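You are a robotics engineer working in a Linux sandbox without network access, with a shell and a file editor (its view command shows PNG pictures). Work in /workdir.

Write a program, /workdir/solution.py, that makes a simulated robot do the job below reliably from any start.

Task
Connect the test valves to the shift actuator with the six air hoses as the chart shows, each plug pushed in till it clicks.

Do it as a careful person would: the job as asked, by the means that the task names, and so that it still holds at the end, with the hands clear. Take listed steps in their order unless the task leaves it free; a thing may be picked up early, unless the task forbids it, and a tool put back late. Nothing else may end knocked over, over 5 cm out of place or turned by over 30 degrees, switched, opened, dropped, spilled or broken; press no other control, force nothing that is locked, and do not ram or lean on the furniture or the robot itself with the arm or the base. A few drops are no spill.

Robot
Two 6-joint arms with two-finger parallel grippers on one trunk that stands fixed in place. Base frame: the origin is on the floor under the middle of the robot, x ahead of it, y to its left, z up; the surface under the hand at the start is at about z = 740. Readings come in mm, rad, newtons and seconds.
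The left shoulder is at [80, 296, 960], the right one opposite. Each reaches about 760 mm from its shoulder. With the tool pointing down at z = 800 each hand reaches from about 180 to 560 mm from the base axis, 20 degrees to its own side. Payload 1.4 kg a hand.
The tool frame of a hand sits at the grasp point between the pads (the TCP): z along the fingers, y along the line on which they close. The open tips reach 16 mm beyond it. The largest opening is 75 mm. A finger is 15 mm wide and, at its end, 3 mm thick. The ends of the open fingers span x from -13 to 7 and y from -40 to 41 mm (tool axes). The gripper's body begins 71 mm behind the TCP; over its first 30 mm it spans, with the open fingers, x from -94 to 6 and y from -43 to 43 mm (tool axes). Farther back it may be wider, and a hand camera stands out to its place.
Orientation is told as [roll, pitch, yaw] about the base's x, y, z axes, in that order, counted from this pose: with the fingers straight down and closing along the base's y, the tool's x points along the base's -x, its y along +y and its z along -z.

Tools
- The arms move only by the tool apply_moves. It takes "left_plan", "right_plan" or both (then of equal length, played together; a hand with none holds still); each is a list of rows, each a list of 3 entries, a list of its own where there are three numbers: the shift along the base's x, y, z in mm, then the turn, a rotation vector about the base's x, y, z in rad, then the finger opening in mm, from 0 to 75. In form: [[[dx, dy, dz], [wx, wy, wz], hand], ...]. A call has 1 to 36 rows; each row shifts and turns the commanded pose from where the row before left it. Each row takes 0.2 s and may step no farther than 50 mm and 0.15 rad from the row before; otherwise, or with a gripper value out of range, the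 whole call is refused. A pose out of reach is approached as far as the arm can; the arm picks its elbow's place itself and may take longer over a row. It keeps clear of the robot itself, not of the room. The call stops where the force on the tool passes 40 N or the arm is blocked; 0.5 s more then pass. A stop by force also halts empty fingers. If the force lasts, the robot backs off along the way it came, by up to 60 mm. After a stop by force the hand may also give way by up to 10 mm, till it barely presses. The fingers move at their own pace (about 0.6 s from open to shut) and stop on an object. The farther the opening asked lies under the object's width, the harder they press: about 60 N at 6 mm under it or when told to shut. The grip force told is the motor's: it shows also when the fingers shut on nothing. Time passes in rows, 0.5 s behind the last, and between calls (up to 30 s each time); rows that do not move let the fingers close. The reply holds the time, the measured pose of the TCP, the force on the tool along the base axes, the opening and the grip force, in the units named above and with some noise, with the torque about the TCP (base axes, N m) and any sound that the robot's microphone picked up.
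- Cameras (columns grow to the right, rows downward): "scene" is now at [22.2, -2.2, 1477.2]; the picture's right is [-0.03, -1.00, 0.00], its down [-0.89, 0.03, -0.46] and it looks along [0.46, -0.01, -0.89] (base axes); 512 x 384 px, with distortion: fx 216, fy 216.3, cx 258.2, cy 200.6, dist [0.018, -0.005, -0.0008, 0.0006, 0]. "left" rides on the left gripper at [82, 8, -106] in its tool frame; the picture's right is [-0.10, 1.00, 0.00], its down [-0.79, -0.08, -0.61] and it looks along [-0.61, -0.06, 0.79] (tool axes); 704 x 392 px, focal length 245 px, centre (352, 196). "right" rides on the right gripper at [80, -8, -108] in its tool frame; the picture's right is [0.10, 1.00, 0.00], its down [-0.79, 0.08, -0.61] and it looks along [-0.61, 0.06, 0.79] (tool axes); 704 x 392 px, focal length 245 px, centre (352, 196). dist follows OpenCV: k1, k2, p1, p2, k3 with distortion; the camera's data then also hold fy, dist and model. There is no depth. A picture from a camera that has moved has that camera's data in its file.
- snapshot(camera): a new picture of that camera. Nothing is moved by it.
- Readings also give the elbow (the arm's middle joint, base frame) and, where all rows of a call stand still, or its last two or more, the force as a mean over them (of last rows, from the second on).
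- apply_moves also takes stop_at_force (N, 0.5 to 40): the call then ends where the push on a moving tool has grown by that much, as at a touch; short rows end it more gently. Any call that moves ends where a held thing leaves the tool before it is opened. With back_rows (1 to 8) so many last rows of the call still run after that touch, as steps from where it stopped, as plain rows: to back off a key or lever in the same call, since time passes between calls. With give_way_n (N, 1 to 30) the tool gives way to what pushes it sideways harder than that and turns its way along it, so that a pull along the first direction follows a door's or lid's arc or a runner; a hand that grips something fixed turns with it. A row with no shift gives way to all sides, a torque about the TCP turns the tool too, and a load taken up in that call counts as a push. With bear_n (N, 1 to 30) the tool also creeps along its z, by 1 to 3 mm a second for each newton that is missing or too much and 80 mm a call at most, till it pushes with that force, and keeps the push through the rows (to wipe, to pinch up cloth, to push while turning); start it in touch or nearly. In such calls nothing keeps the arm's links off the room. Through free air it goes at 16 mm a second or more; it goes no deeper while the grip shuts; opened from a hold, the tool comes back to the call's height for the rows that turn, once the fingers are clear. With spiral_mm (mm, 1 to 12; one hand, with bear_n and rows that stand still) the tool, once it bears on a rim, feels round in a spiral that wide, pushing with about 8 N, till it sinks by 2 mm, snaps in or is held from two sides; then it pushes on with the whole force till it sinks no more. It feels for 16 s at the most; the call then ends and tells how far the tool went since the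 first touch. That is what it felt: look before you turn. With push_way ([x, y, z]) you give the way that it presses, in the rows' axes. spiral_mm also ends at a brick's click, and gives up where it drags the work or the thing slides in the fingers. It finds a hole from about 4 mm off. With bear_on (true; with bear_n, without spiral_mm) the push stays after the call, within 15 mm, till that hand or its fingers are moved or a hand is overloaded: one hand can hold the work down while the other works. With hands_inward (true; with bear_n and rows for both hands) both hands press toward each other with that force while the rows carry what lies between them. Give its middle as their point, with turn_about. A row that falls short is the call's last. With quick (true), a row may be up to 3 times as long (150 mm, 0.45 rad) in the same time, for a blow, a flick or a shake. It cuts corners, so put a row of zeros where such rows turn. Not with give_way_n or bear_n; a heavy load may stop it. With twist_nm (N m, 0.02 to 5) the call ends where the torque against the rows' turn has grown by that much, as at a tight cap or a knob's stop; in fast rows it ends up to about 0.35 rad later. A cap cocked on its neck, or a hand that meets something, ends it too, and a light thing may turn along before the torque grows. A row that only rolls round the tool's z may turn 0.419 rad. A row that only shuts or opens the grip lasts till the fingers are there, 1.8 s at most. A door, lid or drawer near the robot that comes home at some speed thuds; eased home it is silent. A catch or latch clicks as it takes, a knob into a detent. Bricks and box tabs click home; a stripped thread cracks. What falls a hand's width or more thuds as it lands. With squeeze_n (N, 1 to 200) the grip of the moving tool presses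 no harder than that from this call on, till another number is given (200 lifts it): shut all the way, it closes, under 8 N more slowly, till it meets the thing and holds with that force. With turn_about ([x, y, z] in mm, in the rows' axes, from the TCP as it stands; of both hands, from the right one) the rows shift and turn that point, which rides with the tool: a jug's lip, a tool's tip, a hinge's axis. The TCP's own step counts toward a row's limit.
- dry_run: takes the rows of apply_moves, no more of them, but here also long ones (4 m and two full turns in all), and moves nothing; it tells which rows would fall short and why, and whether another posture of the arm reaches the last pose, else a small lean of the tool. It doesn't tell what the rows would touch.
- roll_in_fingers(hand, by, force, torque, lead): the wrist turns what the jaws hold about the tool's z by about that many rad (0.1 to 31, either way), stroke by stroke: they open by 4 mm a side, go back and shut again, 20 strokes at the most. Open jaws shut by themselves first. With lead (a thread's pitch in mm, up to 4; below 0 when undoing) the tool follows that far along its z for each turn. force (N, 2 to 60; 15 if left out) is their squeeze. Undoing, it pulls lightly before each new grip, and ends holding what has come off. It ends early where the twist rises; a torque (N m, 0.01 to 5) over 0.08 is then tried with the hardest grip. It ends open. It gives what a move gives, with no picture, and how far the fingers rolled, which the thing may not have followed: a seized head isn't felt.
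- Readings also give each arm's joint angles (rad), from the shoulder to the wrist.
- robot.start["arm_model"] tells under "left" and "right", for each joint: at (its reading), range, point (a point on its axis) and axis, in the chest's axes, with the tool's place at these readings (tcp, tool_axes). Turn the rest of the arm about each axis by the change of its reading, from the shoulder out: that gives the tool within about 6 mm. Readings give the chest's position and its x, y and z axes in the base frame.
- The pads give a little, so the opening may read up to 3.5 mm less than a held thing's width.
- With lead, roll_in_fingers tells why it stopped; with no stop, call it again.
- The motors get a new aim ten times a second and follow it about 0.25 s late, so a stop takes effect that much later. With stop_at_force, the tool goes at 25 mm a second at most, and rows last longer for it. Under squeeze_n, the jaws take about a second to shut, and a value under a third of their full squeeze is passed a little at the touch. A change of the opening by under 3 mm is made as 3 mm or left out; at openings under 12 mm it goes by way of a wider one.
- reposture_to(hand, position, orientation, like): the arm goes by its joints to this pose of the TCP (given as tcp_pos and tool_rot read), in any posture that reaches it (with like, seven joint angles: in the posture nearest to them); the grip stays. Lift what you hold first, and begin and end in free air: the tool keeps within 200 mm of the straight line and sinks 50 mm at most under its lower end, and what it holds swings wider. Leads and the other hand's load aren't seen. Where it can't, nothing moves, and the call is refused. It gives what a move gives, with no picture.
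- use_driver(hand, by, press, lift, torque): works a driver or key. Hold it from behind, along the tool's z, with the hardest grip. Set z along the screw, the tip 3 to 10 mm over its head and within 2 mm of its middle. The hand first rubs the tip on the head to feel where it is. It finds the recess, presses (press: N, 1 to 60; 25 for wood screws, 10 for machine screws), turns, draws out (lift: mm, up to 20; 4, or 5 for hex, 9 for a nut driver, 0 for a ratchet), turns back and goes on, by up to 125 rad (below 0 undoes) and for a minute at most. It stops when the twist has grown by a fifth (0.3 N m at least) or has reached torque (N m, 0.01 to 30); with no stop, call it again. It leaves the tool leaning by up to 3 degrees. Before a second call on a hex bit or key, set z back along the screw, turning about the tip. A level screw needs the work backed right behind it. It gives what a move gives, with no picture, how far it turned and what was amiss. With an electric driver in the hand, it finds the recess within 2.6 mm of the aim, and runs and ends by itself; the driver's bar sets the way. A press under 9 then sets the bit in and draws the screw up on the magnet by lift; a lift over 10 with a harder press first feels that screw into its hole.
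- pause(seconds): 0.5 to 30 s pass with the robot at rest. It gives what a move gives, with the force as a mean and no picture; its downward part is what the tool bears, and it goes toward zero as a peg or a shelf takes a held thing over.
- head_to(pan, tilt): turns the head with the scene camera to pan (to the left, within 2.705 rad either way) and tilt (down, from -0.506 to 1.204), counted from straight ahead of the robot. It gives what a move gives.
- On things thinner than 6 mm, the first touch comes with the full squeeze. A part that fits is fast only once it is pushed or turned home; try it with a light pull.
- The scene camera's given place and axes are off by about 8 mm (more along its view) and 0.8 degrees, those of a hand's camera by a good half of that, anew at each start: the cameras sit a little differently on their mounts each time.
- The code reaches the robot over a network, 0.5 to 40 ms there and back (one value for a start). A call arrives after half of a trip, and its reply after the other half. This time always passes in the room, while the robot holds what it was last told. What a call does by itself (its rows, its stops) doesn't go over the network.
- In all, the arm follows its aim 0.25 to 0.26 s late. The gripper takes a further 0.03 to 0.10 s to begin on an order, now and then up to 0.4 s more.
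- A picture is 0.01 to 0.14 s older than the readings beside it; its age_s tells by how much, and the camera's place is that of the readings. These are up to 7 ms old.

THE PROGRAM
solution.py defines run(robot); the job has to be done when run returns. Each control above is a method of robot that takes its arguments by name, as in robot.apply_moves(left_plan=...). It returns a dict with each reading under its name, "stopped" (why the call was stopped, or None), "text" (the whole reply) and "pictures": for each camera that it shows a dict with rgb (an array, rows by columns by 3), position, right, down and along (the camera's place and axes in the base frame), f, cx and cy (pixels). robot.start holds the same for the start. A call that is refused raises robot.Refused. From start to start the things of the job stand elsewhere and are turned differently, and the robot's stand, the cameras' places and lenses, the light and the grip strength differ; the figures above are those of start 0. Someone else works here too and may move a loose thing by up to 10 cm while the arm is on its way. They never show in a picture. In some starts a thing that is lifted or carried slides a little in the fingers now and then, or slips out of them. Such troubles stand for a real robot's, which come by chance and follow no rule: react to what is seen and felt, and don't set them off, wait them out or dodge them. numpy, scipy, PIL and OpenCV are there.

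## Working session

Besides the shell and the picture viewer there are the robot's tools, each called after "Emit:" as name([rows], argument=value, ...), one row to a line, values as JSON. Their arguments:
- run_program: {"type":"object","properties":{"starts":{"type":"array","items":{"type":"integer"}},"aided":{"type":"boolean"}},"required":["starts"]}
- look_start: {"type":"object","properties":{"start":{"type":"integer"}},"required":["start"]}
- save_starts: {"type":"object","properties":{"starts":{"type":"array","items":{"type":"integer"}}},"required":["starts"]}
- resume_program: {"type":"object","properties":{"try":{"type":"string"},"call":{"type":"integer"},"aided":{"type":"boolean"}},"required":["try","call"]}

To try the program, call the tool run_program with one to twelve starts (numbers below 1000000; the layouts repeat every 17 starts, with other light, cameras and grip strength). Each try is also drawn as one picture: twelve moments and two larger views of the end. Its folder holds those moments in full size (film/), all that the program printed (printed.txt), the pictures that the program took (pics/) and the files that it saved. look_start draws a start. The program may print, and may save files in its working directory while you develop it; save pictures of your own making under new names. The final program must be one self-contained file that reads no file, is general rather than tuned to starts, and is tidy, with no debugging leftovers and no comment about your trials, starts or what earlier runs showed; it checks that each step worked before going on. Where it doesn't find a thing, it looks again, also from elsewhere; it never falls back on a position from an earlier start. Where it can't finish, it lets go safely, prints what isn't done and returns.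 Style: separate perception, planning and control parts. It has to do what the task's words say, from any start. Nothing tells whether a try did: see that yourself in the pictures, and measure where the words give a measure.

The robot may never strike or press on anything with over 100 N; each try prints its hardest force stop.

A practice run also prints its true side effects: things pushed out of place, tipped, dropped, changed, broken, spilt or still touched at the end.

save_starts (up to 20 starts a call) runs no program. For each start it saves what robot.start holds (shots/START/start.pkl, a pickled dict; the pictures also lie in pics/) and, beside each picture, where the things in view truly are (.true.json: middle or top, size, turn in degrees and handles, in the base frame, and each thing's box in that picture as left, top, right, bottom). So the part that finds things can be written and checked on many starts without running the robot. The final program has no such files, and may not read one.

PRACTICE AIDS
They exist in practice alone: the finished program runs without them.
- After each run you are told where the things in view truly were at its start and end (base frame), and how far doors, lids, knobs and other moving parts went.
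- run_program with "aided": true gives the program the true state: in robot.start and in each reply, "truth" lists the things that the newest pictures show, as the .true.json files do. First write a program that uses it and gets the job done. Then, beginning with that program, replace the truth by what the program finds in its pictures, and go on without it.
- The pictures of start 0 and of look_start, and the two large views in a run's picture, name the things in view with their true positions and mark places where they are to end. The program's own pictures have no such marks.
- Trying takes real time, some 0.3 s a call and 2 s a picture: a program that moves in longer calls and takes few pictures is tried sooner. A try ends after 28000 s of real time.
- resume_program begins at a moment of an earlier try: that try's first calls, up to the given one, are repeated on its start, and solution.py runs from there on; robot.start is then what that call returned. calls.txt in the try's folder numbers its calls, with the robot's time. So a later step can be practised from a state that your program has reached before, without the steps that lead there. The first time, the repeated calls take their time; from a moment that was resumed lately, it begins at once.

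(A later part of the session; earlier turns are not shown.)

```bash
cd /workdir && cat src/a_head.py src/b_rig.py src/g_job.py
```

```text
"""Connects the test valves to the shift actuator with six air hoses, as the chart shows.

Lengths are in mm, angles in rad, poses are 4x4 matrices in the base frame unless named otherwise.
The rig's frame lies on the table under the socket faces, midway between the two blocks:
x points into the sockets, y to the left, z up.
"""
import math
import random
from collections import Counter
from contextlib import suppress
from dataclasses import dataclass
from functools import cache
from typing import NamedTuple

import cv2
import numpy as np
from scipy import ndimage
from scipy.optimize import linear_sum_assignment
from scipy.spatial.transform import Rotation

# ======================================================================================
# Geometry
# ======================================================================================

HANDS = ("left", "right")
SIDE = {"left": 1, "right": -1}
TOOL_DOWN = np.diag([-1.0, 1.0, -1.0])
TABLE_Z = 740.0

VALVES = {1: 250.0, 2: 210.0, 3: 170.0, 4: 130.0, 5: 90.0, 6: 50.0}
PORTS = {"SPLIT A": -51.0, "SPLIT B": -89.0, "GEAR A": -131.0, "GEAR B": -169.0,
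         "RANGE A": -211.0, "RANGE B": -249.0}
SOCKET_Z = 40.0
RIG_HALF_WIDTH = 292.0


def unit(v):
    return np.asarray(v, float) / np.linalg.norm(v)


def turn(rotvec):
    return cv2.Rodrigues(np.asarray(rotvec, float))[0]


def rotvec_of(matrix):
    return Rotation.from_matrix(matrix).as_rotvec()


def pose(axes=np.eye(3), point=(0, 0, 0)):
    result = np.eye(4)
    result[:3, :3], result[:3, 3] = axes, point
    return result


def inverse(frame):
    return pose(frame[:3, :3].T, -frame[:3, :3].T @ frame[:3, 3])


def carry(frame, points):
    return np.asarray(points, float) @ frame[:3, :3].T + frame[:3, 3]


def nudged(frame, step):
    """The frame shifted by step[:3] and turned about its own origin by step[3:], in its parent's axes."""
    return pose(turn(step[3:]) @ frame[:3, :3], frame[:3, 3] + step[:3])


def step_between(start, end):
    return np.r_[end[:3, 3] - start[:3, 3], rotvec_of(end[:3, :3] @ start[:3, :3].T)]


def shifted(frame, x=0.0, y=0.0, z=0.0):
    return pose(frame[:3, :3], frame[:3, 3] + [x, y, z])


def tool_at(point, pitch, yaw=0.0):
    """A tool pose with the fingers raised forward from straight down by `pitch`."""
    return pose(turn([0, 0, yaw]) @ turn([0, -pitch, 0]) @ TOOL_DOWN, point)


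def grid(xs, ys, z):
    """Points in a level plane, a row for each y."""
    return np.stack(np.broadcast_arrays(*np.meshgrid(xs, ys), z), -1).astype(float)


def robust_fit(misfit, start, spread, outlier, centre=None, rounds=6):
    """Gauss-Newton fit. misfit(x) is in standard deviations and counts less beyond `outlier`;
    x is drawn toward `centre` within `spread`. Returns x and the information matrix of the data."""
    x = np.array(start, float)
    spread = np.asarray(spread, float)
    centre = x.copy() if centre is None else centre
    for _ in range(rounds):
        error = misfit(x)
        slopes = np.array([(misfit(x + d) - error) / d.sum() for d in np.diag(spread * 1e-3)]).T
        weighted = slopes.T / (1 + (error / outlier) ** 2)
        information = weighted @ slopes
        change = np.linalg.solve(information + np.diag(spread ** -2), weighted @ error + (x - centre) / spread ** 2)
        x -= change
        if np.max(np.abs(change / spread)) < 1e-3:
            break
    return x, information



def rig_pattern():
    """Points on the two blocks and round them, and how bright each is."""
    spots = [(x, y, 6, 35) for x in (12, 35, 58) for y in (17, -17)]
    spots += [(x, y, 70, 50) for x in (16, 50) for y in (-110, -190)]
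    for y in VALVES.values():
        spots += [(47, y, 80, 40), (68, y, 80, 40), (57, y - 20, 70, 100), (0, y - 20, 45, 150), (0, y, 28, 140)]
    for y in PORTS.values():
        spots += [(0, y, 45, 70), (0, y, 28, 70), (50, y, 62, 110)]
    for y in (*VALVES.values(), *PORTS.values()):
        spots += [(8, y, 70, 190), (25, y, 70, 180), (-5, y, 4, 60), (-25, y, 0, 110)]
    return np.array(spots, float)[:, :3], np.array(spots, float)[:, 3]


def find_rig(picture):
    """The rig's rough pose from a scene picture, or None."""
    points, tones = rig_pattern()
    gray, tones = cv2.GaussianBlur(picture.gray, (0, 0), 0.8), unit(tones - tones.mean())
    x, y, yaw = 550.0, 0.0, 0.0
    for step, count in ((9.0, 25), (2.0, 5)):
        steps = step * np.arange(-count, count + 1)
        places = grid(x + steps, y + steps, TABLE_Z).reshape(-1, 3)
        found = []
        for angle in yaw + steps[abs(steps) < 120] / RIG_HALF_WIDTH:
            seen = sample(gray, picture.pixels(places[:, None] + points @ turn([0, 0, angle]).T))
            scores = seen @ tones / (seen.std(1) + 5) / np.sqrt(len(tones))
            found.append((scores.max(), *places[scores.argmax(), :2], angle))
        score, x, y, yaw = max(found)
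    note("rig", float(score), float(x), float(y), float(yaw))  #dev
    return pose(turn([0, 0, yaw]), (x, y, TABLE_Z)) if score > 0.7 else None


# The chart is read in a flat view: its colour bars span BAR from left to right, and each row is ROW high.
ROW, BAR, CHART_WIDTH = 40, (100, 300), 480
BY_HUE = ("red", "orange", "yellow", "green", "blue")


def coloured_bars(rgb):
    """The bars that stand on white paper in an upright picture, from the top down: their corners and hues."""
    hue, saturation, value = hsv_of(rgb)
    paper, bars = (saturation < 0.25) & (value > 0.45), []
    for low, high, lettering_gap in ((-25, 12, 25), (12, 150, 3), (190, 260, 25)):
        vivid = (saturation > 0.35) & (value > 0.3) & (hue > low) & (hue <= high)
        blobs, _ = ndimage.label(ndimage.binary_closing(vivid, np.ones((1, lettering_gap))))
        for number in np.flatnonzero(np.bincount(blobs.ravel())[1:] > 300) + 1:
            blob = blobs == number
            spots = np.argwhere(blob)[:, ::-1].astype(np.float32)
            size = cv2.minAreaRect(spots)[1]
            rim = ndimage.binary_dilation(blob, iterations=3) & ~ndimage.binary_dilation(blob, iterations=2)
            if 3 < max(size) / min(size) < 14 and paper[rim].mean() > 0.8:
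                corners = [spots[(spots @ way).argmax()] for way in ((-1, -1), (1, -1), (1, 1), (-1, 1))]
                bars.append((np.array(corners), hue[blob & vivid].mean()))
    middle = np.median([corners[:, 0].mean() for corners, _ in bars] or 0)
    return sorted((bar for bar in bars if bar[0][0, 0] < middle < bar[0][1, 0]), key=lambda bar: bar[0][:, 1].mean())


def likeness(cell, texts):
    """How much the dark print in a cell looks like each of the texts. A last letter counts as much as a word."""
    ink = np.clip((np.percentile(cell, 80) - cell) / max(np.ptp(cell), 1.0) - 0.15, 0, 1)
    x, y, width, height = cv2.boundingRect(ndimage.binary_opening(ink > 0.2, np.ones((6, 1))).astype(np.uint8))
    words = [text.split() for text in texts]
    spans = [(x, width)] if len(words[0]) == 1 else [(x, width - 18), (x + width - 13, 13)]
    if min(spans[0][1], height) < 4:
        return np.zeros(len(texts))

    def match(word, left, wide):
        letters = cv2.GaussianBlur(np.pad(lettering(word, wide, height, 26), 1), (0, 0), 1.2)
        return cv2.matchTemplate(np.pad(ink, 3)[y:y + height + 6, left:left + wide + 6], letters, cv2.TM_CCOEFF_NORMED).max()

    return np.array([np.mean([match(word, *span) for word, span in zip(text, spans)]) for text in words])


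def read_column(flat, left, right, texts):
    """Which of the texts stands in each row, each of them once, and how well that matches."""
    scores = np.array([likeness(row[4:-4, left:right], texts) for row in np.split(flat, len(texts))])
    LOG.append(("column", scores))  #dev
    rows, choice = linear_sum_assignment(scores, maximize=True)
    return [texts[index] for index in choice], scores[rows, choice].min()


def read_chart(picture):
    """For each colour the y of its valve and of its port, or None if the chart doesn't show whole."""
    upright = np.s_[::-1, ::-1] if picture.camera[2, 1] > 0 else np.s_[:]
    bars, readings = coloured_bars(picture.rgb[upright]), []
    if len(bars) != len(BY_HUE):
        return None
    colours = [BY_HUE[rank] for rank in np.argsort(np.argsort([hue for _, hue in bars]))]
    for white in range(len(VALVES)):
        corners = [(BAR[side], (row + part) * ROW) for row in range(len(VALVES)) if row != white
                   for side, part in ((0, 0.17), (1, 0.17), (1, 0.83), (0, 0.83))]
        mapping, _ = cv2.findHomography(np.float32(corners), np.concatenate([corners for corners, _ in bars]))
        flat = cv2.warpPerspective(np.ascontiguousarray(picture.gray[upright]), mapping, (CHART_WIDTH, len(VALVES) * ROW),
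                                   flags=cv2.INTER_CUBIC | cv2.WARP_INVERSE_MAP)
        valves, valves_match = read_column(flat, BAR[0] - 85, BAR[0] - 15, [str(number) for number in VALVES])
        ports, ports_match = read_column(flat, BAR[1] + 8, BAR[1] + 140, list(PORTS))
        rows = zip(colours[:white] + ["white"] + colours[white:], valves, ports)
        readings.append((min(valves_match, ports_match),
                         {colour: (VALVES[int(valve)], PORTS[port]) for colour, valve, port in rows}))
        LOG.append(("flat", readings[-1][0], flat))  #dev
    match, chart = max(readings, key=lambda reading: reading[0])
    note("chart", float(match), chart)  #dev
    return chart if match > 0.45 else None


class Job:
    """The whole task: look, plan one step, do it, and look again."""

    STEPS = 32
    CHART_VIEWS = (((-65, 120, 290), 1.1, -0.1), ((-40, 20, 310), 1.1), ((-110, 200, 260), 1.15, -0.3))

    def __init__(self, robot):
        self.robot, tracker = robot, FaceTracker()
        self.hands = {hand: Hand(robot, hand, tracker) for hand in HANDS}
        self.chart, self.seated = {}, set()

    def _find_rig(self):
        """Finds the two blocks with the scene camera, if need be with the hands aside and the head turned."""
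        rig = find_rig(Picture(self.robot.start["pictures"]["scene"]))
        if rig is None:
            for hand in self.hands.values():
                hand.go_to((300, 450, TABLE_Z + 260), 0)
        for pan in (0.0, 0.4, -0.4):
            if rig is None:
                self.robot.head_to(pan=pan, tilt=1.05)
                rig = find_rig(Picture(self.robot.snapshot(camera="scene")["pictures"]["scene"]))
        if rig is None:
            raise Halted("the valves and the actuator don't show")
        return rig

    def _read_chart(self):
        for view in self.CHART_VIEWS:
            for hand in reversed(self.hands.values()):
                hand.go_to(*view)
                chart = read_chart(hand.look(fix=False).picture)
                hand.go_to(*Hand.HIGH)
                if chart:
                    return chart
        raise Halted("the chart can't be read")

    def prepare(self):
        rig = self._find_rig()
        for hand in self.hands.values():
            hand.refer_to(rig)
        self.hands["right"].go_to(*Hand.HIGH)
        for hand in self.hands.values():
            hand.calibrate()
            hand.go_to(*Hand.HIGH)
        self.chart = self._read_chart()

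    def _sights(self, lookout):
        for hand in self.hands.values():
            hand.go_to(*lookout)
        return [hand.look() for hand in self.hands.values()]

    def _sightings(self, sight):
        """The plugs in one picture that are not known to be home."""
        standing = [sighting for colour, sockets in self.chart.items() for socket in set(sockets) - self.seated
                    if (sighting := sight.in_socket(colour, socket))]
        eye = sight.camera[:3, 3]
        seats = [plug[:3, 3] for plug in (*map(seated_at, self.seated), *(sighting.plug for sighting in standing))]
        shadows = [lying_at(eye + (seat - eye) * (eye[2] - PLUG_RADIUS) / (eye[2] - seat[2]), 0) for seat in seats]
        return standing + [sighting for colour, sockets in self.chart.items() if set(sockets) - self.seated
                           for sighting in sight.find_lying(colour)
                           if all(apart(sighting.plug, shadow) > 15 for shadow in shadows)]

    def _loose_plugs(self):
        """The plugs that are not home yet, looked for from one place after the other till all are found."""
        sightings = []
        for lookout in Hand.LOOKOUTS:
            sightings = distinct(sightings + [s for sight in self._sights(lookout) for s in self._sightings(sight)])
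            loose = [sighting for colour, sockets in self.chart.items()
                     for sighting in [s for s in sightings if s.colour == colour][:len(set(sockets) - self.seated)]]
            note("loose", Hand.LOOKOUTS.index(lookout), [(s.colour, s.plug[:2, 3].round().astype(int).tolist(), round(heading_of(s.plug) * 57.3), round(float(s.score), 2), s.cover or s.socket) for s in sightings])  #dev
            if sum(sighting.score > 0.4 for sighting in loose) + len(self.seated) == 2 * len(self.chart):
                break
        return loose

    def _seen_home(self):
        """The sockets in which the right plug is seen to sit flush."""
        home = set()
        for lookout in (Hand.LOW, Hand.NEAR, Hand.HIGH):
            for sight in self._sights(lookout):
                seen = [sight.in_socket(colour, socket) for colour, sockets in self.chart.items() for socket in sockets]
                note("home", [s and (int(s.socket), round(float(s.score), 2), int(s.plug[0, 3] - SEATED_X)) for s in seen])  #dev
                home |= {sighting.socket for sighting in filter(None, seen) if sighting.plug[0, 3] > SEATED_X - 3}
            if len(home) == 2 * len(self.chart):
                break
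        return home

    def _make_room(self, step):
        """Takes the idle hand out of the way where the working one comes over to its side."""
        idle = self.hands[next(hand for hand in HANDS if hand != step.hand)]
        nearest = max(SIDE[idle.hand] * place[1, 3] for place in (step.sighting.plug, step.target))
        if abs(idle.tool[1, 3]) - nearest < 270:
            idle.go_to(*Hand.ASIDE)

    def _do(self, step):
        hand = self.hands[step.hand]
        self._make_room(step)
        hand.pick(step.sighting, step.grasp, step.misses)
        if step.socket is None:
            return hand.lay_down(step.target, step.over_mate)
        if step.sighting.socket is None:
            hand.bring_before(step.target, step.over_mate)
        hand.plug_in(step.target)

    def _recover(self, step):
        """Lays a plug that is still held back on the table, and frees the hand."""
        hand, (x, y) = self.hands[step.hand], step.sighting.plug[:2, 3]
        with suppress(Halted):
            if hand.held is not None and hand.width > 10 and not hand.clicks and hand.plug[0, 3] < -PLUG_TIP:
                return hand.lay_down(lying_at((min(x, -58), y), heading_of(step.sighting.plug)), step.over_mate)
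        with suppress(Halted):
            hand.let_go()

    def _try(self, step):
        """Does one step and tells whether it worked."""
        hand = self.hands[step.hand]
        note("STEP", step.hand, step.sighting.colour, step.sighting.plug[:2, 3], step.socket, step.target[:2, 3], tuple(step.grasp))  #dev
        LOG.append(("step", step.hand, step.sighting.colour, step.sighting.plug, step.socket, step.target))  #dev
        hand.clicks, worked = 0, True
        try:
            self._do(step)
        except Halted as trouble:
            note("TROUBLE", trouble)  #dev
            self._recover(step)
            worked = False
        if step.socket is not None and hand.clicks:
            self.seated.add(step.socket)
            worked = True
        with suppress(Halted):
            hand.go_to(*Hand.HIGH)
        return worked

    def work(self):
        planner = Planner(self.chart, self.hands)
        for _ in range(self.STEPS):
            if len(self.seated) == 2 * len(self.chart):
                self.seated = self._seen_home()
                if len(self.seated) == 2 * len(self.chart):
                    break
            step = planner.next_step(self._loose_plugs(), self.seated)
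            if step is None:
                raise Halted("no plug shows that can be reached")
            planner.record(step, self._try(step))
        print(len(self.seated), "seated", dict(+planner.failures))  #dev

    def finish(self):
        """Takes the hands clear and tells what is left to do."""
        for hand in self.hands.values() if self.chart else ():
            with suppress(Halted):
                hand.go_to(*Hand.HIGH)
                hand.look()  #dev
        names = {y: f"valve {number}" for number, y in VALVES.items()} | {y: name for name, y in PORTS.items()}
        left_over = [name for y, name in names.items() if y not in self.seated]
        print("Not connected: " + ", ".join(left_over) if left_over else "All six hoses are connected.")


def run(robot):
    job = Job(robot)
    try:
        job.prepare()
        job.work()
    except Halted as trouble:
        print("Stopped:", trouble)
    finally:  #dev
        dump(robot)  #dev
    job.finish()
    dump(robot)  #dev
```

```bash
cd /workdir && cat src/b_face.py src/c_plug.py
```

```text
# ======================================================================================
# Perception
# ======================================================================================

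class Picture:
    """A camera picture with the pose of its camera (x right, y down, z along the view)."""

    def __init__(self, data):
        self.rgb = np.ascontiguousarray(data["rgb"][..., :3])
        self.gray = cv2.cvtColor(self.rgb, cv2.COLOR_RGB2GRAY).astype(np.float32)
        self.focal = np.array([data["f"], data.get("fy", data["f"])])
        self.centre = np.array([data["cx"], data["cy"]]) - 0.5
        self.radial = np.array(data.get("dist", (0, 0)), float)[:2]
        axes = np.array([data["right"], data["down"], data["along"]], float).T
        self.camera = pose(Rotation.from_matrix(axes).as_matrix(), data["position"])

    def pixels(self, points, camera=None):
        """Where points show; those behind the camera land far outside the picture."""
        local = carry(inverse(self.camera if camera is None else camera), points)
        flat = local[..., :2] / np.maximum(local[..., 2:], 1e-3)
        if self.radial.any():
            square = np.minimum((flat ** 2).sum(-1, keepdims=True), 3.0)
            flat = flat * (1 + self.radial[0] * square + self.radial[1] * square ** 2)
        return flat * self.focal + self.centre

    def rays(self, pixels):
        """Directions of view in the camera's axes, for a lens without distortion."""
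        flat = (np.asarray(pixels, float) - self.centre) / self.focal
        return np.concatenate([flat, np.ones_like(flat[..., :1])], -1)

    def holds(self, pixels, margin=0):
        height, width = self.gray.shape
        return ((pixels > margin) & (pixels < [width - 1 - margin, height - 1 - margin])).all(-1)


def sample(image, pixels, outside=0.0):
    at = np.clip(pixels, -1e4, 1e4).astype(np.float32)
    return cv2.remap(image, at[..., 0], at[..., 1], cv2.INTER_LINEAR, borderValue=(outside,) * 4)


def hsv_of(rgb):
    """Hue in degrees from -60 (purple) on, saturation and value."""
    hue, saturation, value = cv2.split(cv2.cvtColor(np.float32(rgb) / 255, cv2.COLOR_RGB2HSV))
    return (hue + 60) % 360 - 60, saturation, value


def lettering(text, width, height, stroke):
    """The text as an ink map that just fills width by height pixels."""
    sheet = np.zeros((200, 120 * len(text) + 100), np.uint8)
    cv2.putText(sheet, text, (30, 150), cv2.FONT_HERSHEY_SIMPLEX, 4, 255, stroke, cv2.LINE_AA)
    x, y, w, h = cv2.boundingRect(sheet)
    return cv2.resize(sheet[y:y + h, x:x + w], (width, height), interpolation=cv2.INTER_AREA) / np.float32(255)


def peak_offset(before, at, after):
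    return 0.5 * (before - after) / min(before - 2 * at + after, -1e-9)


@dataclass
class FaceFix:
    """A camera's pose in the rig's frame, as found from the socket faces."""
    camera: np.ndarray
    information: np.ndarray
    marks: int
    score: float


class FaceTracker:
    """Finds a hand camera's pose from the holes and the lettering on the two socket faces."""

    SCALE, LEFT, TOP = 2.0, 320.0, 92.0
    WORDS = (("TEST", 203.2, 162.3, 13.0, 24.7), ("VALVES", 157.6, 96.8, 13.0, 24.7),
             ("SPLIT", -44.3, -95.6, 12.6, 25.8), ("GEAR", -124.2, -175.7, 12.6, 25.8),
             ("RANGE", -204.6, -255.4, 14.0, 24.4))

    def __init__(self):
        self.sockets = [*VALVES.values(), *PORTS.values()]
        self.drawing = cv2.GaussianBlur(self._draw(), (0, 0), 1.0)
        self.marks = [(y, SOCKET_Z, 7, 7) for y in self.sockets] + [(y, 60.5, 7, 8.5) for y in self.sockets]
        self.marks += [(y, 19, 11, 7) for y in (193, 172, 148, 128, 107, -57, -83, -137, -163, -217, -243)]

    def _draw(self):
        fine = 4 * self.SCALE
        sheet = np.full((int(110 * fine), int(640 * fine)), 110, np.float32)

        def box(left, right, low, high):
            return sheet[round((self.TOP - high) * fine):round((self.TOP - low) * fine),
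                         round((self.LEFT - left) * fine):round((self.LEFT - right) * fine)]

        def write(text, area, tone, stroke):
            area += (tone - area) * lettering(text, *area.shape[::-1], stroke)

        box(292, -292, 4, 11)[:] = box(-33, -267, 11, 70)[:] = 25
        box(274, 26, 11, 70)[:] = 150
        for middle in (-70, -150, -230):
            box(middle + 37, middle - 37, 11, 70)[:] = 80
        for y, name in zip(self.sockets, "123456ABABAB"):
            cv2.circle(sheet, (round((self.LEFT - y) * fine), round((self.TOP - SOCKET_Z) * fine)),
                       round(3.4 * fine), 25, -1)
            half = 3.0 if name == "1" else 4.2
            write(name, box(y + half, y - half, 52.4, 68.0), 30 if y > 0 else 200, 26)
        for text, *area in self.WORDS:
            write(text, box(*area), 40 if area[0] > 0 else 190, 18)
        return cv2.resize(sheet, None, fx=0.25, fy=0.25, interpolation=cv2.INTER_AREA)

    def _to_picture(self, picture, camera, scale, border=0):
        """Homography from the pixels of a flat view of the faces to those of the picture."""
        lens = np.diag([*picture.focal, 1.0])
        lens[:2, 2] = picture.centre
        plane = np.array([[0, 0, 0], [-1 / scale, 0, self.LEFT + border - 0.5 / scale],
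                          [0, -1 / scale, self.TOP + border - 0.5 / scale]])
        plane[:, 2] -= camera[:3, 3]
        return lens @ camera[:3, :3].T @ plane

    def _flat_view(self, picture, camera, scale, border=0):
        size = (int((640 + 2 * border) * scale), int((110 + 2 * border) * scale))
        return cv2.warpPerspective(picture.gray, self._to_picture(picture, camera, scale, border), size,
                                   flags=cv2.INTER_LINEAR | cv2.WARP_INVERSE_MAP, borderValue=-1e4)

    def _in_sight(self, camera, y):
        sight = np.array([0, y, SOCKET_Z]) - camera[:3, 3]
        return sight[0] > 0.3 * np.linalg.norm(sight) and sight @ camera[:3, 2] > 30

    def _guesses(self, picture, camera, reach, count):
        """Poses that each bring one socket's whole column onto a likely match, with that socket's y."""
        view = self._flat_view(picture, camera, 1.0, reach)
        view[view < 0] = 100
        drawing = cv2.resize(self.drawing, None, fx=1 / self.SCALE, fy=1 / self.SCALE, interpolation=cv2.INTER_AREA)
        found = []
        for y in filter(lambda y: self._in_sight(camera, y), self.sockets):
            column, row = int(self.LEFT - y - 16), int(self.TOP - 68)
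            scores = cv2.matchTemplate(view[row:row + 56 + 2 * reach, column:column + 32 + 2 * reach],
                                       drawing[row:row + 56, column:column + 32], cv2.TM_CCOEFF_NORMED)
            for _ in range(2):
                _, score, _, (u, v) = cv2.minMaxLoc(scores)
                cv2.circle(scores, (u, v), 12, -1, -1)
                wanted = np.array([0, y, SOCKET_Z]) - camera[:3, 3]
                seen = wanted - [0, u - reach, v - reach]
                found.append((score, y, nudged(camera, np.r_[0, 0, 0, np.cross(unit(seen), unit(wanted))])))
        return [(guess, y) for _, y, guess in sorted(found, key=lambda f: -f[0])[:count]]

    def _match(self, picture, camera, search, near, within):
        """The marks that show within `search` mm of their places: points, pixels and scores."""
        view = self._flat_view(picture, camera, self.SCALE)
        to_picture = self._to_picture(picture, camera, self.SCALE)
        pad = int(search * self.SCALE)
        points, pixels, scores = [], [], []
        for y, z, half_width, half_height in self.marks:
            u0, u1, v0, v1 = (round(c * self.SCALE) for c in (self.LEFT - y - half_width, self.LEFT - y + half_width,
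                                                              self.TOP - z - half_height, self.TOP - z + half_height))
            window = view[v0 - pad:v1 + pad, u0 - pad:u1 + pad]
            if abs(y - near) > within or not self._in_sight(camera, y) or window.min() < 0:
                continue
            match = cv2.matchTemplate(window, self.drawing[v0:v1, u0:u1], cv2.TM_CCOEFF_NORMED)
            _, score, _, (u, v) = cv2.minMaxLoc(match)
            if score > 0.6 and 0 < u < 2 * pad and 0 < v < 2 * pad:
                spot = to_picture @ [(u0 + u1 - 1) / 2 + u - pad + peak_offset(*match[v, u - 1:u + 2]),
                                     (v0 + v1 - 1) / 2 + v - pad + peak_offset(*match[v - 1:v + 2, u]), 1]
                points.append((0, y, z))
                pixels.append(spot[:2] / spot[2])
                scores.append(score)
        return np.array(points, float), np.array(pixels), np.array(scores)

    def _grow(self, picture, expected, spread, camera, near):
        """Fits the pose to the marks round one socket, then to more and more of them."""
        for search, within in ((5, 50), (5, 100), (4, 200), (3, 700), (2, 700)):
            points, pixels, scores = self._match(picture, camera, search, near, within)
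            if len(points) < 2:
                continue
            noise = (0.15 + 1.2 * (1 - scores))[:, None] * (search / 2)
            step, information = robust_fit(
                lambda s: ((picture.pixels(points, nudged(expected, s)) - pixels) / noise).ravel(),
                step_between(expected, camera), spread, 2.0, centre=np.zeros(6))
            camera = nudged(expected, step)
        if len(points) < 5:
            return None
        good = np.linalg.norm(picture.pixels(points, camera) - pixels, axis=1) < 1.0
        return FaceFix(camera, information, int(good.sum()), float((scores[good] ** 3).sum()))

    def locate(self, picture, expected, settled):
        """The camera's pose in the rig's frame or None; `settled` tells that `expected` is good to a few mm."""
        spread = np.repeat([4.0, 0.015] if settled else [12.0, 0.06], 3)
        guesses = self._guesses(picture, expected, *((12, 3) if settled else (50, 8)))
        fixes = [self._grow(picture, expected, spread, guess, y) for guess, y in guesses]
        best = max(filter(None, fixes), key=lambda fix: fix.score, default=None)
        return best if best and best.marks >= (8 if settled else 14) else None


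FINGER_END = np.array([10.0, 38.5, 14.5])


def nominal_mount(hand):
    """The hand camera's pose in the tool frame, as built."""
    place = np.array([80.0, 8.0 * SIDE[hand], -108.0])
    along, right = unit(-place), unit([-0.1 * SIDE[hand], 1, 0])
    return pose(np.array([right, np.cross(along, right), along]).T, place)


def find_mount(hand, pictures):
    """The hand camera's pose in the tool frame, from the wide open fingers, which stay dark in all pictures."""
    zoom, top, left = 4, 105, 235
    brightest = np.max([picture.gray for picture in pictures], 0)[top:top + 115, left:left + 234]
    brightest = cv2.resize(brightest, None, fx=zoom, fy=zoom, interpolation=cv2.INTER_CUBIC)
    dark = np.percentile(brightest, 4)
    blobs, _ = ndimage.label(brightest < dark + 0.4 * (np.median(brightest[:30 * zoom]) - dark))
    ends = []
    for roots in np.array_split(blobs[-1], 2):
        if not roots.any():
            return None
        rows, columns = np.nonzero(blobs == np.bincount(roots[roots > 0]).argmax())
        end = rows < rows.min() + 2.5 * zoom
        ends.append((np.array([columns[end].mean(), rows[end].mean()]) + 0.5) / zoom - 0.5 + [left, top])
    mount, points = nominal_mount(hand), FINGER_END * [[1, -1, 1], [1, 1, 1]]

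    def misfit(shift):
        return (pictures[0].pixels(points, nudged(mount, np.r_[shift, 0, 0, 0])) - ends).ravel()

    shift, _ = robust_fit(misfit, np.zeros(3), [20] * 3, 100)
    if np.abs(misfit(shift)).max() > 2.5 or np.linalg.norm(shift) > 25:
        return None
    return nudged(mount, np.r_[shift, 0, 0, 0])



# A plug's frame lies in the middle of its coloured body, with x toward the tip.
NOTHING, BRASS, PAINT = range(3)
PLUG_TIP, PLUG_RADIUS, STEM = 31.0, 8.0, 14.0
SEATED_X = STEM - PLUG_TIP
PLUG_PARTS = np.array([(17, 30, 2.5, BRASS), (11, 17, 7.8, BRASS), (-10.3, 11, 7.8, PAINT),
                       (-18, -10.3, 3.8, PAINT), (-45, -18, 2, PAINT)])


def plug_stuff(eye, points):
    """What of a plug is seen from `eye` toward the points, all in the plug's frame."""
    rays = (points - eye)[:, None]
    back, front, radius, stuff = PLUG_PARTS.T
    square = (rays[..., 1:] ** 2).sum(-1)
    nearest = -(rays[..., 1:] @ eye[1:]) / square
    depth = nearest ** 2 - (eye[1:] @ eye[1:] - radius ** 2) / square
    half = np.sqrt(np.maximum(depth, 0))
    ends = (np.array([back, front])[:, None] - eye[0]) / (rays[..., 0] + 1e-9)
    enter, leave = np.maximum(nearest - half, ends.min(0)), np.minimum(nearest + half, ends.max(0))
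    enter[enter >= leave] = np.inf
    return np.where(np.isfinite(enter.min(1)), stuff[enter.argmin(1)], NOTHING).astype(int)


PLUG_SIDES = np.array([(x, 2.5) for x in range(19, 29, 2)] + [(x, 7.9) for x in range(-9, 17, 2)]
                      + [(-14, 3.7), (-16, 3.7)])
PLUG_RIMS = np.array([(17, 8.0), (11, 8.0), (-10.4, 7.7)])
CLOSE_RIMS = np.array([(x, 7.9, side * angle) for side in (-1, 1) for x, arc in (
    (16.5, (0.45, 1.0, 4)), (10.3, (0.1, 1.25, 7)), (-9.9, (1.3, 2.6, 8))) for angle in np.linspace(*arc)])
PLUG_TOP = grid(np.arange(-9, 9), np.arange(-5, 6), 6)
PLUG_FLANKS = grid(np.arange(-18, 14), [-14, -12, 12, 14], 4)
PLUG_AROUND = grid(np.arange(-50, 55), np.arange(-24, 25), 0)


def on_cylinders(eye, x, radius, angle, lengthwise=False):
    """Points on a plug's edges, `angle` round from the side that faces the eye, and directions across them."""
    sine, cosine = np.sin(angle + np.arctan2(eye[1], eye[2])), np.cos(angle + np.arctan2(eye[1], eye[2]))
    points = np.stack([x, radius * sine, radius * cosine], 1)
    along = np.where(np.reshape(lengthwise, (-1, 1)), [1, 0, 0], np.stack([0 * x, cosine, -sine], 1))
    normals = np.cross(along, points - eye)
    return points, normals / np.linalg.norm(normals, axis=1, keepdims=True)


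def plug_outline(eye):
    """Points on the edges that show from `eye`, their outward directions, and the stuff inside and outside."""
    away = max(np.hypot(eye[1], eye[2]), 9.0)
    edges = [(x, radius, angle, 0) for x, radius in PLUG_RIMS for angle in np.linspace(-np.pi, np.pi, 33)[1:]]
    edges += [(x, radius, side * np.arccos(radius / away), 1) for x, radius in PLUG_SIDES for side in (-1, 1)]
    x, radius, angle, lengthwise = np.array(edges).T
    points, normals = on_cylinders(eye, x, radius, angle, lengthwise)
    inner, close, outer, beyond = (plug_stuff(eye, points + k * normals) for k in (-1.2, -0.4, 0.4, 1.2))
    keep = (close != outer) & (close == inner) & (outer == beyond) & ~((x == 17) & (np.abs(angle) < 0.3))
    normals[inner < outer] *= -1
    return points[keep], normals[keep], np.maximum(inner, outer)[keep], np.minimum(inner, outer)[keep]


def strongest_edges(steps, slopes, weights=1.0):
    """For each row of slopes, taken between the steps, where the steepest one lies and how steep it is."""
    best = (slopes * weights)[:, 1:-1].argmax(1) + 1
    around = np.take_along_axis(slopes, best[:, None] + [-1, 0, 1], 1)
    return steps[best + 1] + 0.5 * np.clip([peak_offset(*three) for three in around], -1, 1), np.maximum(around[:, 1], 0)


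COLOURS = ("blue", "green", "red", "yellow", "white", "orange")
# Mixes of red, green and blue in which each stuff is brighter than what lies round it, also in the shade.
TINTS = {"blue": (-1, 0, 1), "green": (-0.5, 1, -0.5), "red": (1, -1, 0), "yellow": (0, 1, -1),
         "white": (0, 0, 1), "orange": (1, -1, 0), "brass": (1, 0, -1)}


def colour_maps(rgb):
    """For each colour and for brass, how much each pixel looks like it. Brass is duller than its neighbours."""
    hue, saturation, value = hsv_of(rgb)
    pale = saturation < 0.25
    usual = float(np.median(np.r_[value[:len(value) // 2][pale[:len(value) // 2]], 1.0]))
    bare = (pale & (np.abs(value - usual) < 0.25 * usual)).astype(np.float32)
    table = (cv2.blur(bare * value, (71, 71)) + 0.05 * usual) / (cv2.blur(bare, (71, 71)) + 0.05)
    bright = (value - table) / np.clip(1.02 - table, 0.02, 0.35 * table + 0.02)
    vivid = np.clip((saturation - 0.25) / 0.25, 0, 1) * np.clip((value - 0.1) / 0.1, 0, 1)
    glare = np.clip((value - 0.93) / 0.05, 0, 1)
    shine = np.clip(bright - 0.5, glare, 1)
    bleached = glare * np.clip((140 - rgb[..., 1] + rgb[..., 2]) / 20, 0, 1)
    bands = {"red": (-15, 11), "orange": (14, 32 + 8 * shine + 22 * bleached), "brass": (32 + 8 * shine, 46 - 4 * shine),
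             "yellow": (46 - 4 * shine, 64), "green": (66, 100), "blue": (200, 240)}
    maps = {name: vivid * np.clip(np.minimum(hue - low, high - hue) / 3 + 0.5, 0, 1)
            for name, (low, high) in bands.items()}
    return dict(maps, white=(1 - vivid) * np.clip(bright, 0, 1))


def behind_blocks(eye, points):
    """Whether the blocks stand on these points or between them and the eye."""
    bounds = (np.array([[-3, -275, -1], [140, 275, 86]]) - eye) / (points[..., None, :] - eye + 1e-9)
    return bounds.min(-2).max(-1) < np.minimum(bounds.max(-2).min(-1), 1)


TABLE_GRID = grid(np.arange(-350, 150, 3), np.arange(-600, 600, 3), PLUG_RADIUS)


@dataclass(eq=False)
class Sighting:
    """A plug that stands in `socket`, or else lies on the table, perhaps under a hose of the colour `cover`."""
    colour: str
    plug: np.ndarray
    score: float
    cover: str | None = None
    socket: float | None = None


class PlugSight:
    """Finds plugs in one picture. `camera` is the camera's pose in the frame that the plugs are given in."""

    def __init__(self, picture, camera):
        self.picture, self.camera = picture, camera
        self.rgb = picture.rgb.astype(np.float32)
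        self.maps = colour_maps(self.rgb)

    def _outline(self, plug):
        """The outline's points, pixels, outward pixel steps for one mm, and the stuff inside and outside."""
        camera = inverse(plug) @ self.camera
        points, normals, inner, outer = plug_outline(camera[:3, 3])
        pixels = self.picture.pixels(points, camera)
        return points, pixels, self.picture.pixels(points + normals, camera) - pixels, inner, outer

    def _contrast(self, colour, inside, outside, inner, outer):
        """How well the colours at these pixels, a row for each point of the outline, match the plug's."""
        paint, brass = (sample(self.maps[name], inside) - sample(self.maps[name], outside) for name in (colour, "brass"))
        return np.where((inner == BRASS)[:, None], brass, np.where((outer == BRASS)[:, None], (paint - brass) / 2, paint))

    def slide(self, colour, plug, reach):
        """The best match of the outline within `reach` mm across the view: its score and the plug's pose."""
        _, pixels, out, inner, outer = self._outline(plug)
        depth = carry(inverse(self.camera), plug[:3, 3])[2]
        if depth < 40:
            return -1.0, plug
        steps = np.arange(-reach, reach + 0.1, 1.5 if reach > 3 else 1.0)
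        shifts = np.stack(np.meshgrid(steps, steps), -1).reshape(-1, 2)
        spots = pixels[:, None] + shifts * self.picture.focal / depth
        scores = self._contrast(colour, spots - 1.8 * out[:, None], spots + 1.8 * out[:, None], inner, outer).mean(0)
        return scores.max(), nudged(plug, np.r_[self.camera[:3, :2] @ shifts[scores.argmax()], 0, 0, 0])

    def _drawn_to(self, edges, across, noise, points, plug, expected, spread):
        """The pose that brings the points onto the edges. `spread` bounds its step from `expected`, in its axes."""
        def misfit(step):
            moved = self.picture.pixels(points, inverse(expected @ nudged(np.eye(4), step)) @ self.camera)
            return ((moved - edges) * across).sum(1) / noise

        step, _ = robust_fit(misfit, step_between(np.eye(4), inverse(expected) @ plug), spread, 1.5, np.zeros(6), 4)
        return expected @ nudged(np.eye(4), step)

    def on_table(self, colour, plug):
        """The score and pose of a plug that lies on the table about where `plug` shows."""
        eye = self.camera[:3, 3]
        ray = plug[:3, 3] - eye
        plug = level = lying_at(eye + ray * (PLUG_RADIUS - eye[2]) / min(ray[2], -1.0), heading_of(plug))
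        for search in (3.0, 2.0, 1.5):
            points, pixels, out, inner, outer = self._outline(plug)
            across = out / np.linalg.norm(out, axis=1, keepdims=True)
            steps = np.arange(-search - 1, search + 1.1, 0.5)
            spots = pixels[:, None] + steps[:, None] * across[:, None]
            shades = sample(self.rgb, spots)
            fitting = self._contrast(colour, spots - 1.5 * across[:, None], spots + 1.5 * across[:, None], inner, outer)
            offsets, slopes = strongest_edges(steps, np.linalg.norm(shades[:, 2:] - shades[:, :-2], axis=-1),
                                              0.3 + np.maximum(fitting[:, 1:-1], 0))
            plug = self._drawn_to(pixels + offsets[:, None] * across, across, (0.25 + 6 / (slopes + 0.1)) * search / 1.5,
                                  points, plug, level, [8, 8, 0.7, 0.001, 0.01, 0.3])
        return self.slide(colour, plug, 0)[0], plug

    def _rims(self, plug):
        """The points, pixels and outward directions of the rims that show from close behind."""
        camera = inverse(plug) @ self.camera
        points, normals = on_cylinders(camera[:3, 3], *CLOSE_RIMS.T)
        normals *= np.sign((normals * points)[:, 1:].sum(1, keepdims=True))
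        pixels = self.picture.pixels(points, camera)
        out = self.picture.pixels(points + normals, camera) - pixels
        return points, pixels, out / np.linalg.norm(out, axis=1, keepdims=True)

    def close_up(self, colour, expected, reach, free=False):
        """The score and pose of a plug between the fingers, within `reach` pixels of where it is expected.
        The view from behind tells its tilt and its place along its axis only roughly; unless `free`, they are kept."""
        brass, paint = (np.maximum(self.rgb @ np.float32(TINTS[name]), 0) for name in ("brass", colour))
        shifts = grid(*(np.arange(-r, r + 1) for r in reach), 0).reshape(-1, 3)[:, :2]

        def tint(spots):
            return np.where(CLOSE_RIMS[:, :1] > 15, sample(brass, spots), sample(paint, spots))

        def best_shift(tilted):
            _, pixels, out = self._rims(tilted)
            inside, outside = (tint((pixels + k * out)[:, None] + shifts) for k in (-1.5, 1.5))
            scores = np.clip((inside - outside) / (inside + outside + 20) / 0.4, -1, 1).mean(0)
            merits = scores + 0.5 * free * np.clip((inside - outside) / 150, -1, 1).mean(0)
            return merits.max(), scores[merits.argmax()], shifts[merits.argmax()], tilted

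        tilts = np.arange(-0.32, 0.33, 0.08) if free else [0]
        _, score, shift, expected = max((best_shift(expected @ pose(turn([0, tilt, 0]))) for tilt in tilts),
                                        key=lambda found: found[0])
        shift = shift / self.picture.focal * carry(inverse(self.camera), expected[:3, 3])[2]
        plug = nudged(expected, np.r_[self.camera[:3, :2] @ shift, 0, 0, 0])
        spread = [10, 4, 4, 0.001, 0.1, 0.02] if free else [0.1, 4, 4, 0.001, 0.005, 0.02]
        for search in (2.5, 2.0, 1.5)[1 - free:]:
            points, pixels, out = self._rims(plug)
            steps = np.arange(-search - 1, search + 1.1, 0.5)
            tints = tint(pixels[:, None] + steps[:, None] * out[:, None])
            offsets, slopes = strongest_edges(steps, tints[:, :-2] - tints[:, 2:])
            plug = self._drawn_to(pixels + offsets[:, None] * out, out, 0.25 + 3 / (slopes + 0.1),
                                  points, plug, expected, spread)
        return score, plug

    def _shown(self, colour, plug, points):
        """How much of a colour shows at these points of a plug's frame."""
        return sample(self.maps[colour], self.picture.pixels(carry(plug, points), self.camera))

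    def cover(self, colour, plug):
        """The colour of another hose that shows both on this plug and beside it, or None."""
        share, other = max((min(self._shown(other, plug, PLUG_TOP).mean(), 2 * self._shown(other, plug, PLUG_FLANKS).mean()),
                            other) for other in COLOURS if other != colour)
        return other if share > 0.05 else None

    def clutter(self, colour, plug):
        """Which points of PLUG_AROUND are hidden by other hoses that reach beyond the plug, or by the blocks."""
        own, beside = self._shown(colour, plug, PLUG_AROUND), np.abs(PLUG_AROUND[..., 1]) > 10
        hoses = [cv2.blur(self._shown(other, plug, PLUG_AROUND) - own, (3, 3)) > 0.55 for other in COLOURS]
        blocks = behind_blocks(self.camera[:3, 3], carry(plug, PLUG_AROUND))
        return np.any([blocks, *(hose for hose in hoses if (hose & beside).sum() > 25)], 0)

    def in_socket(self, colour, socket):
        """The plug of this colour that stands in the socket, or None."""
        plugs = [shifted(seated_at(socket), x=-out) for out in range(-1, 12)]
        scores = [self.slide(colour, plug, 0)[0] for plug in plugs]
        plug = plugs[np.argmax(ndimage.gaussian_filter1d(scores, 1.0, mode="nearest"))]
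        score = self.slide(colour, plug, 1)[0]
        return Sighting(colour, plug, score, socket=socket) if score > 0.35 else None

    def find_lying(self, colour, near=None):
        """The plugs of this colour that show whole on the table, or on the part of it near a point."""
        blobs = cv2.blur(sample(self.maps[colour], self.picture.pixels(TABLE_GRID, self.camera)), (5, 5))
        blobs[behind_blocks(self.camera[:3, 3], TABLE_GRID)] = 0
        if near is not None:
            blobs[np.linalg.norm(TABLE_GRID - near, axis=-1) > 130] = 0
        found = []
        for _ in range(8):
            _, strength, _, (u, v) = cv2.minMaxLoc(blobs)
            if strength < 0.42:
                break
            cv2.circle(blobs, (u, v), 6, 0, -1)
            trials = [self.slide(colour, lying_at(TABLE_GRID[v, u], heading), 7.5)
                      for heading in np.linspace(-np.pi, np.pi, 24, endpoint=False)]
            score, plug = max(trials, key=lambda trial: trial[0])
            if score > 0.25:
                score, plug = self.on_table(colour, plug)
                if score > 0.35 and self.picture.holds(self._outline(plug)[1]).all():
                    found.append(Sighting(colour, plug, score, self.cover(colour, plug)))
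        return distinct(found)


def lying_at(point, heading):
    return pose(turn([0, 0, heading]), [point[0], point[1], PLUG_RADIUS])


def seated_at(socket, roll=0.0):
    return pose(turn([roll, 0, 0]), [SEATED_X, socket, SOCKET_Z])


def heading_of(plug):
    return np.arctan2(plug[1, 0], plug[0, 0])


def apart(one, other):
    return np.linalg.norm(one[:3, 3] - other[:3, 3])


def distinct(sightings):
    """The best sighting of each plug, the clearest first."""
    kept = []
    for sighting in sorted(sightings, key=lambda sighting: -sighting.score):
        if all(apart(sighting.plug, other.plug) > (20 if sighting.colour == other.colour else 12) for other in kept):
            kept.append(sighting)
    return kept
```

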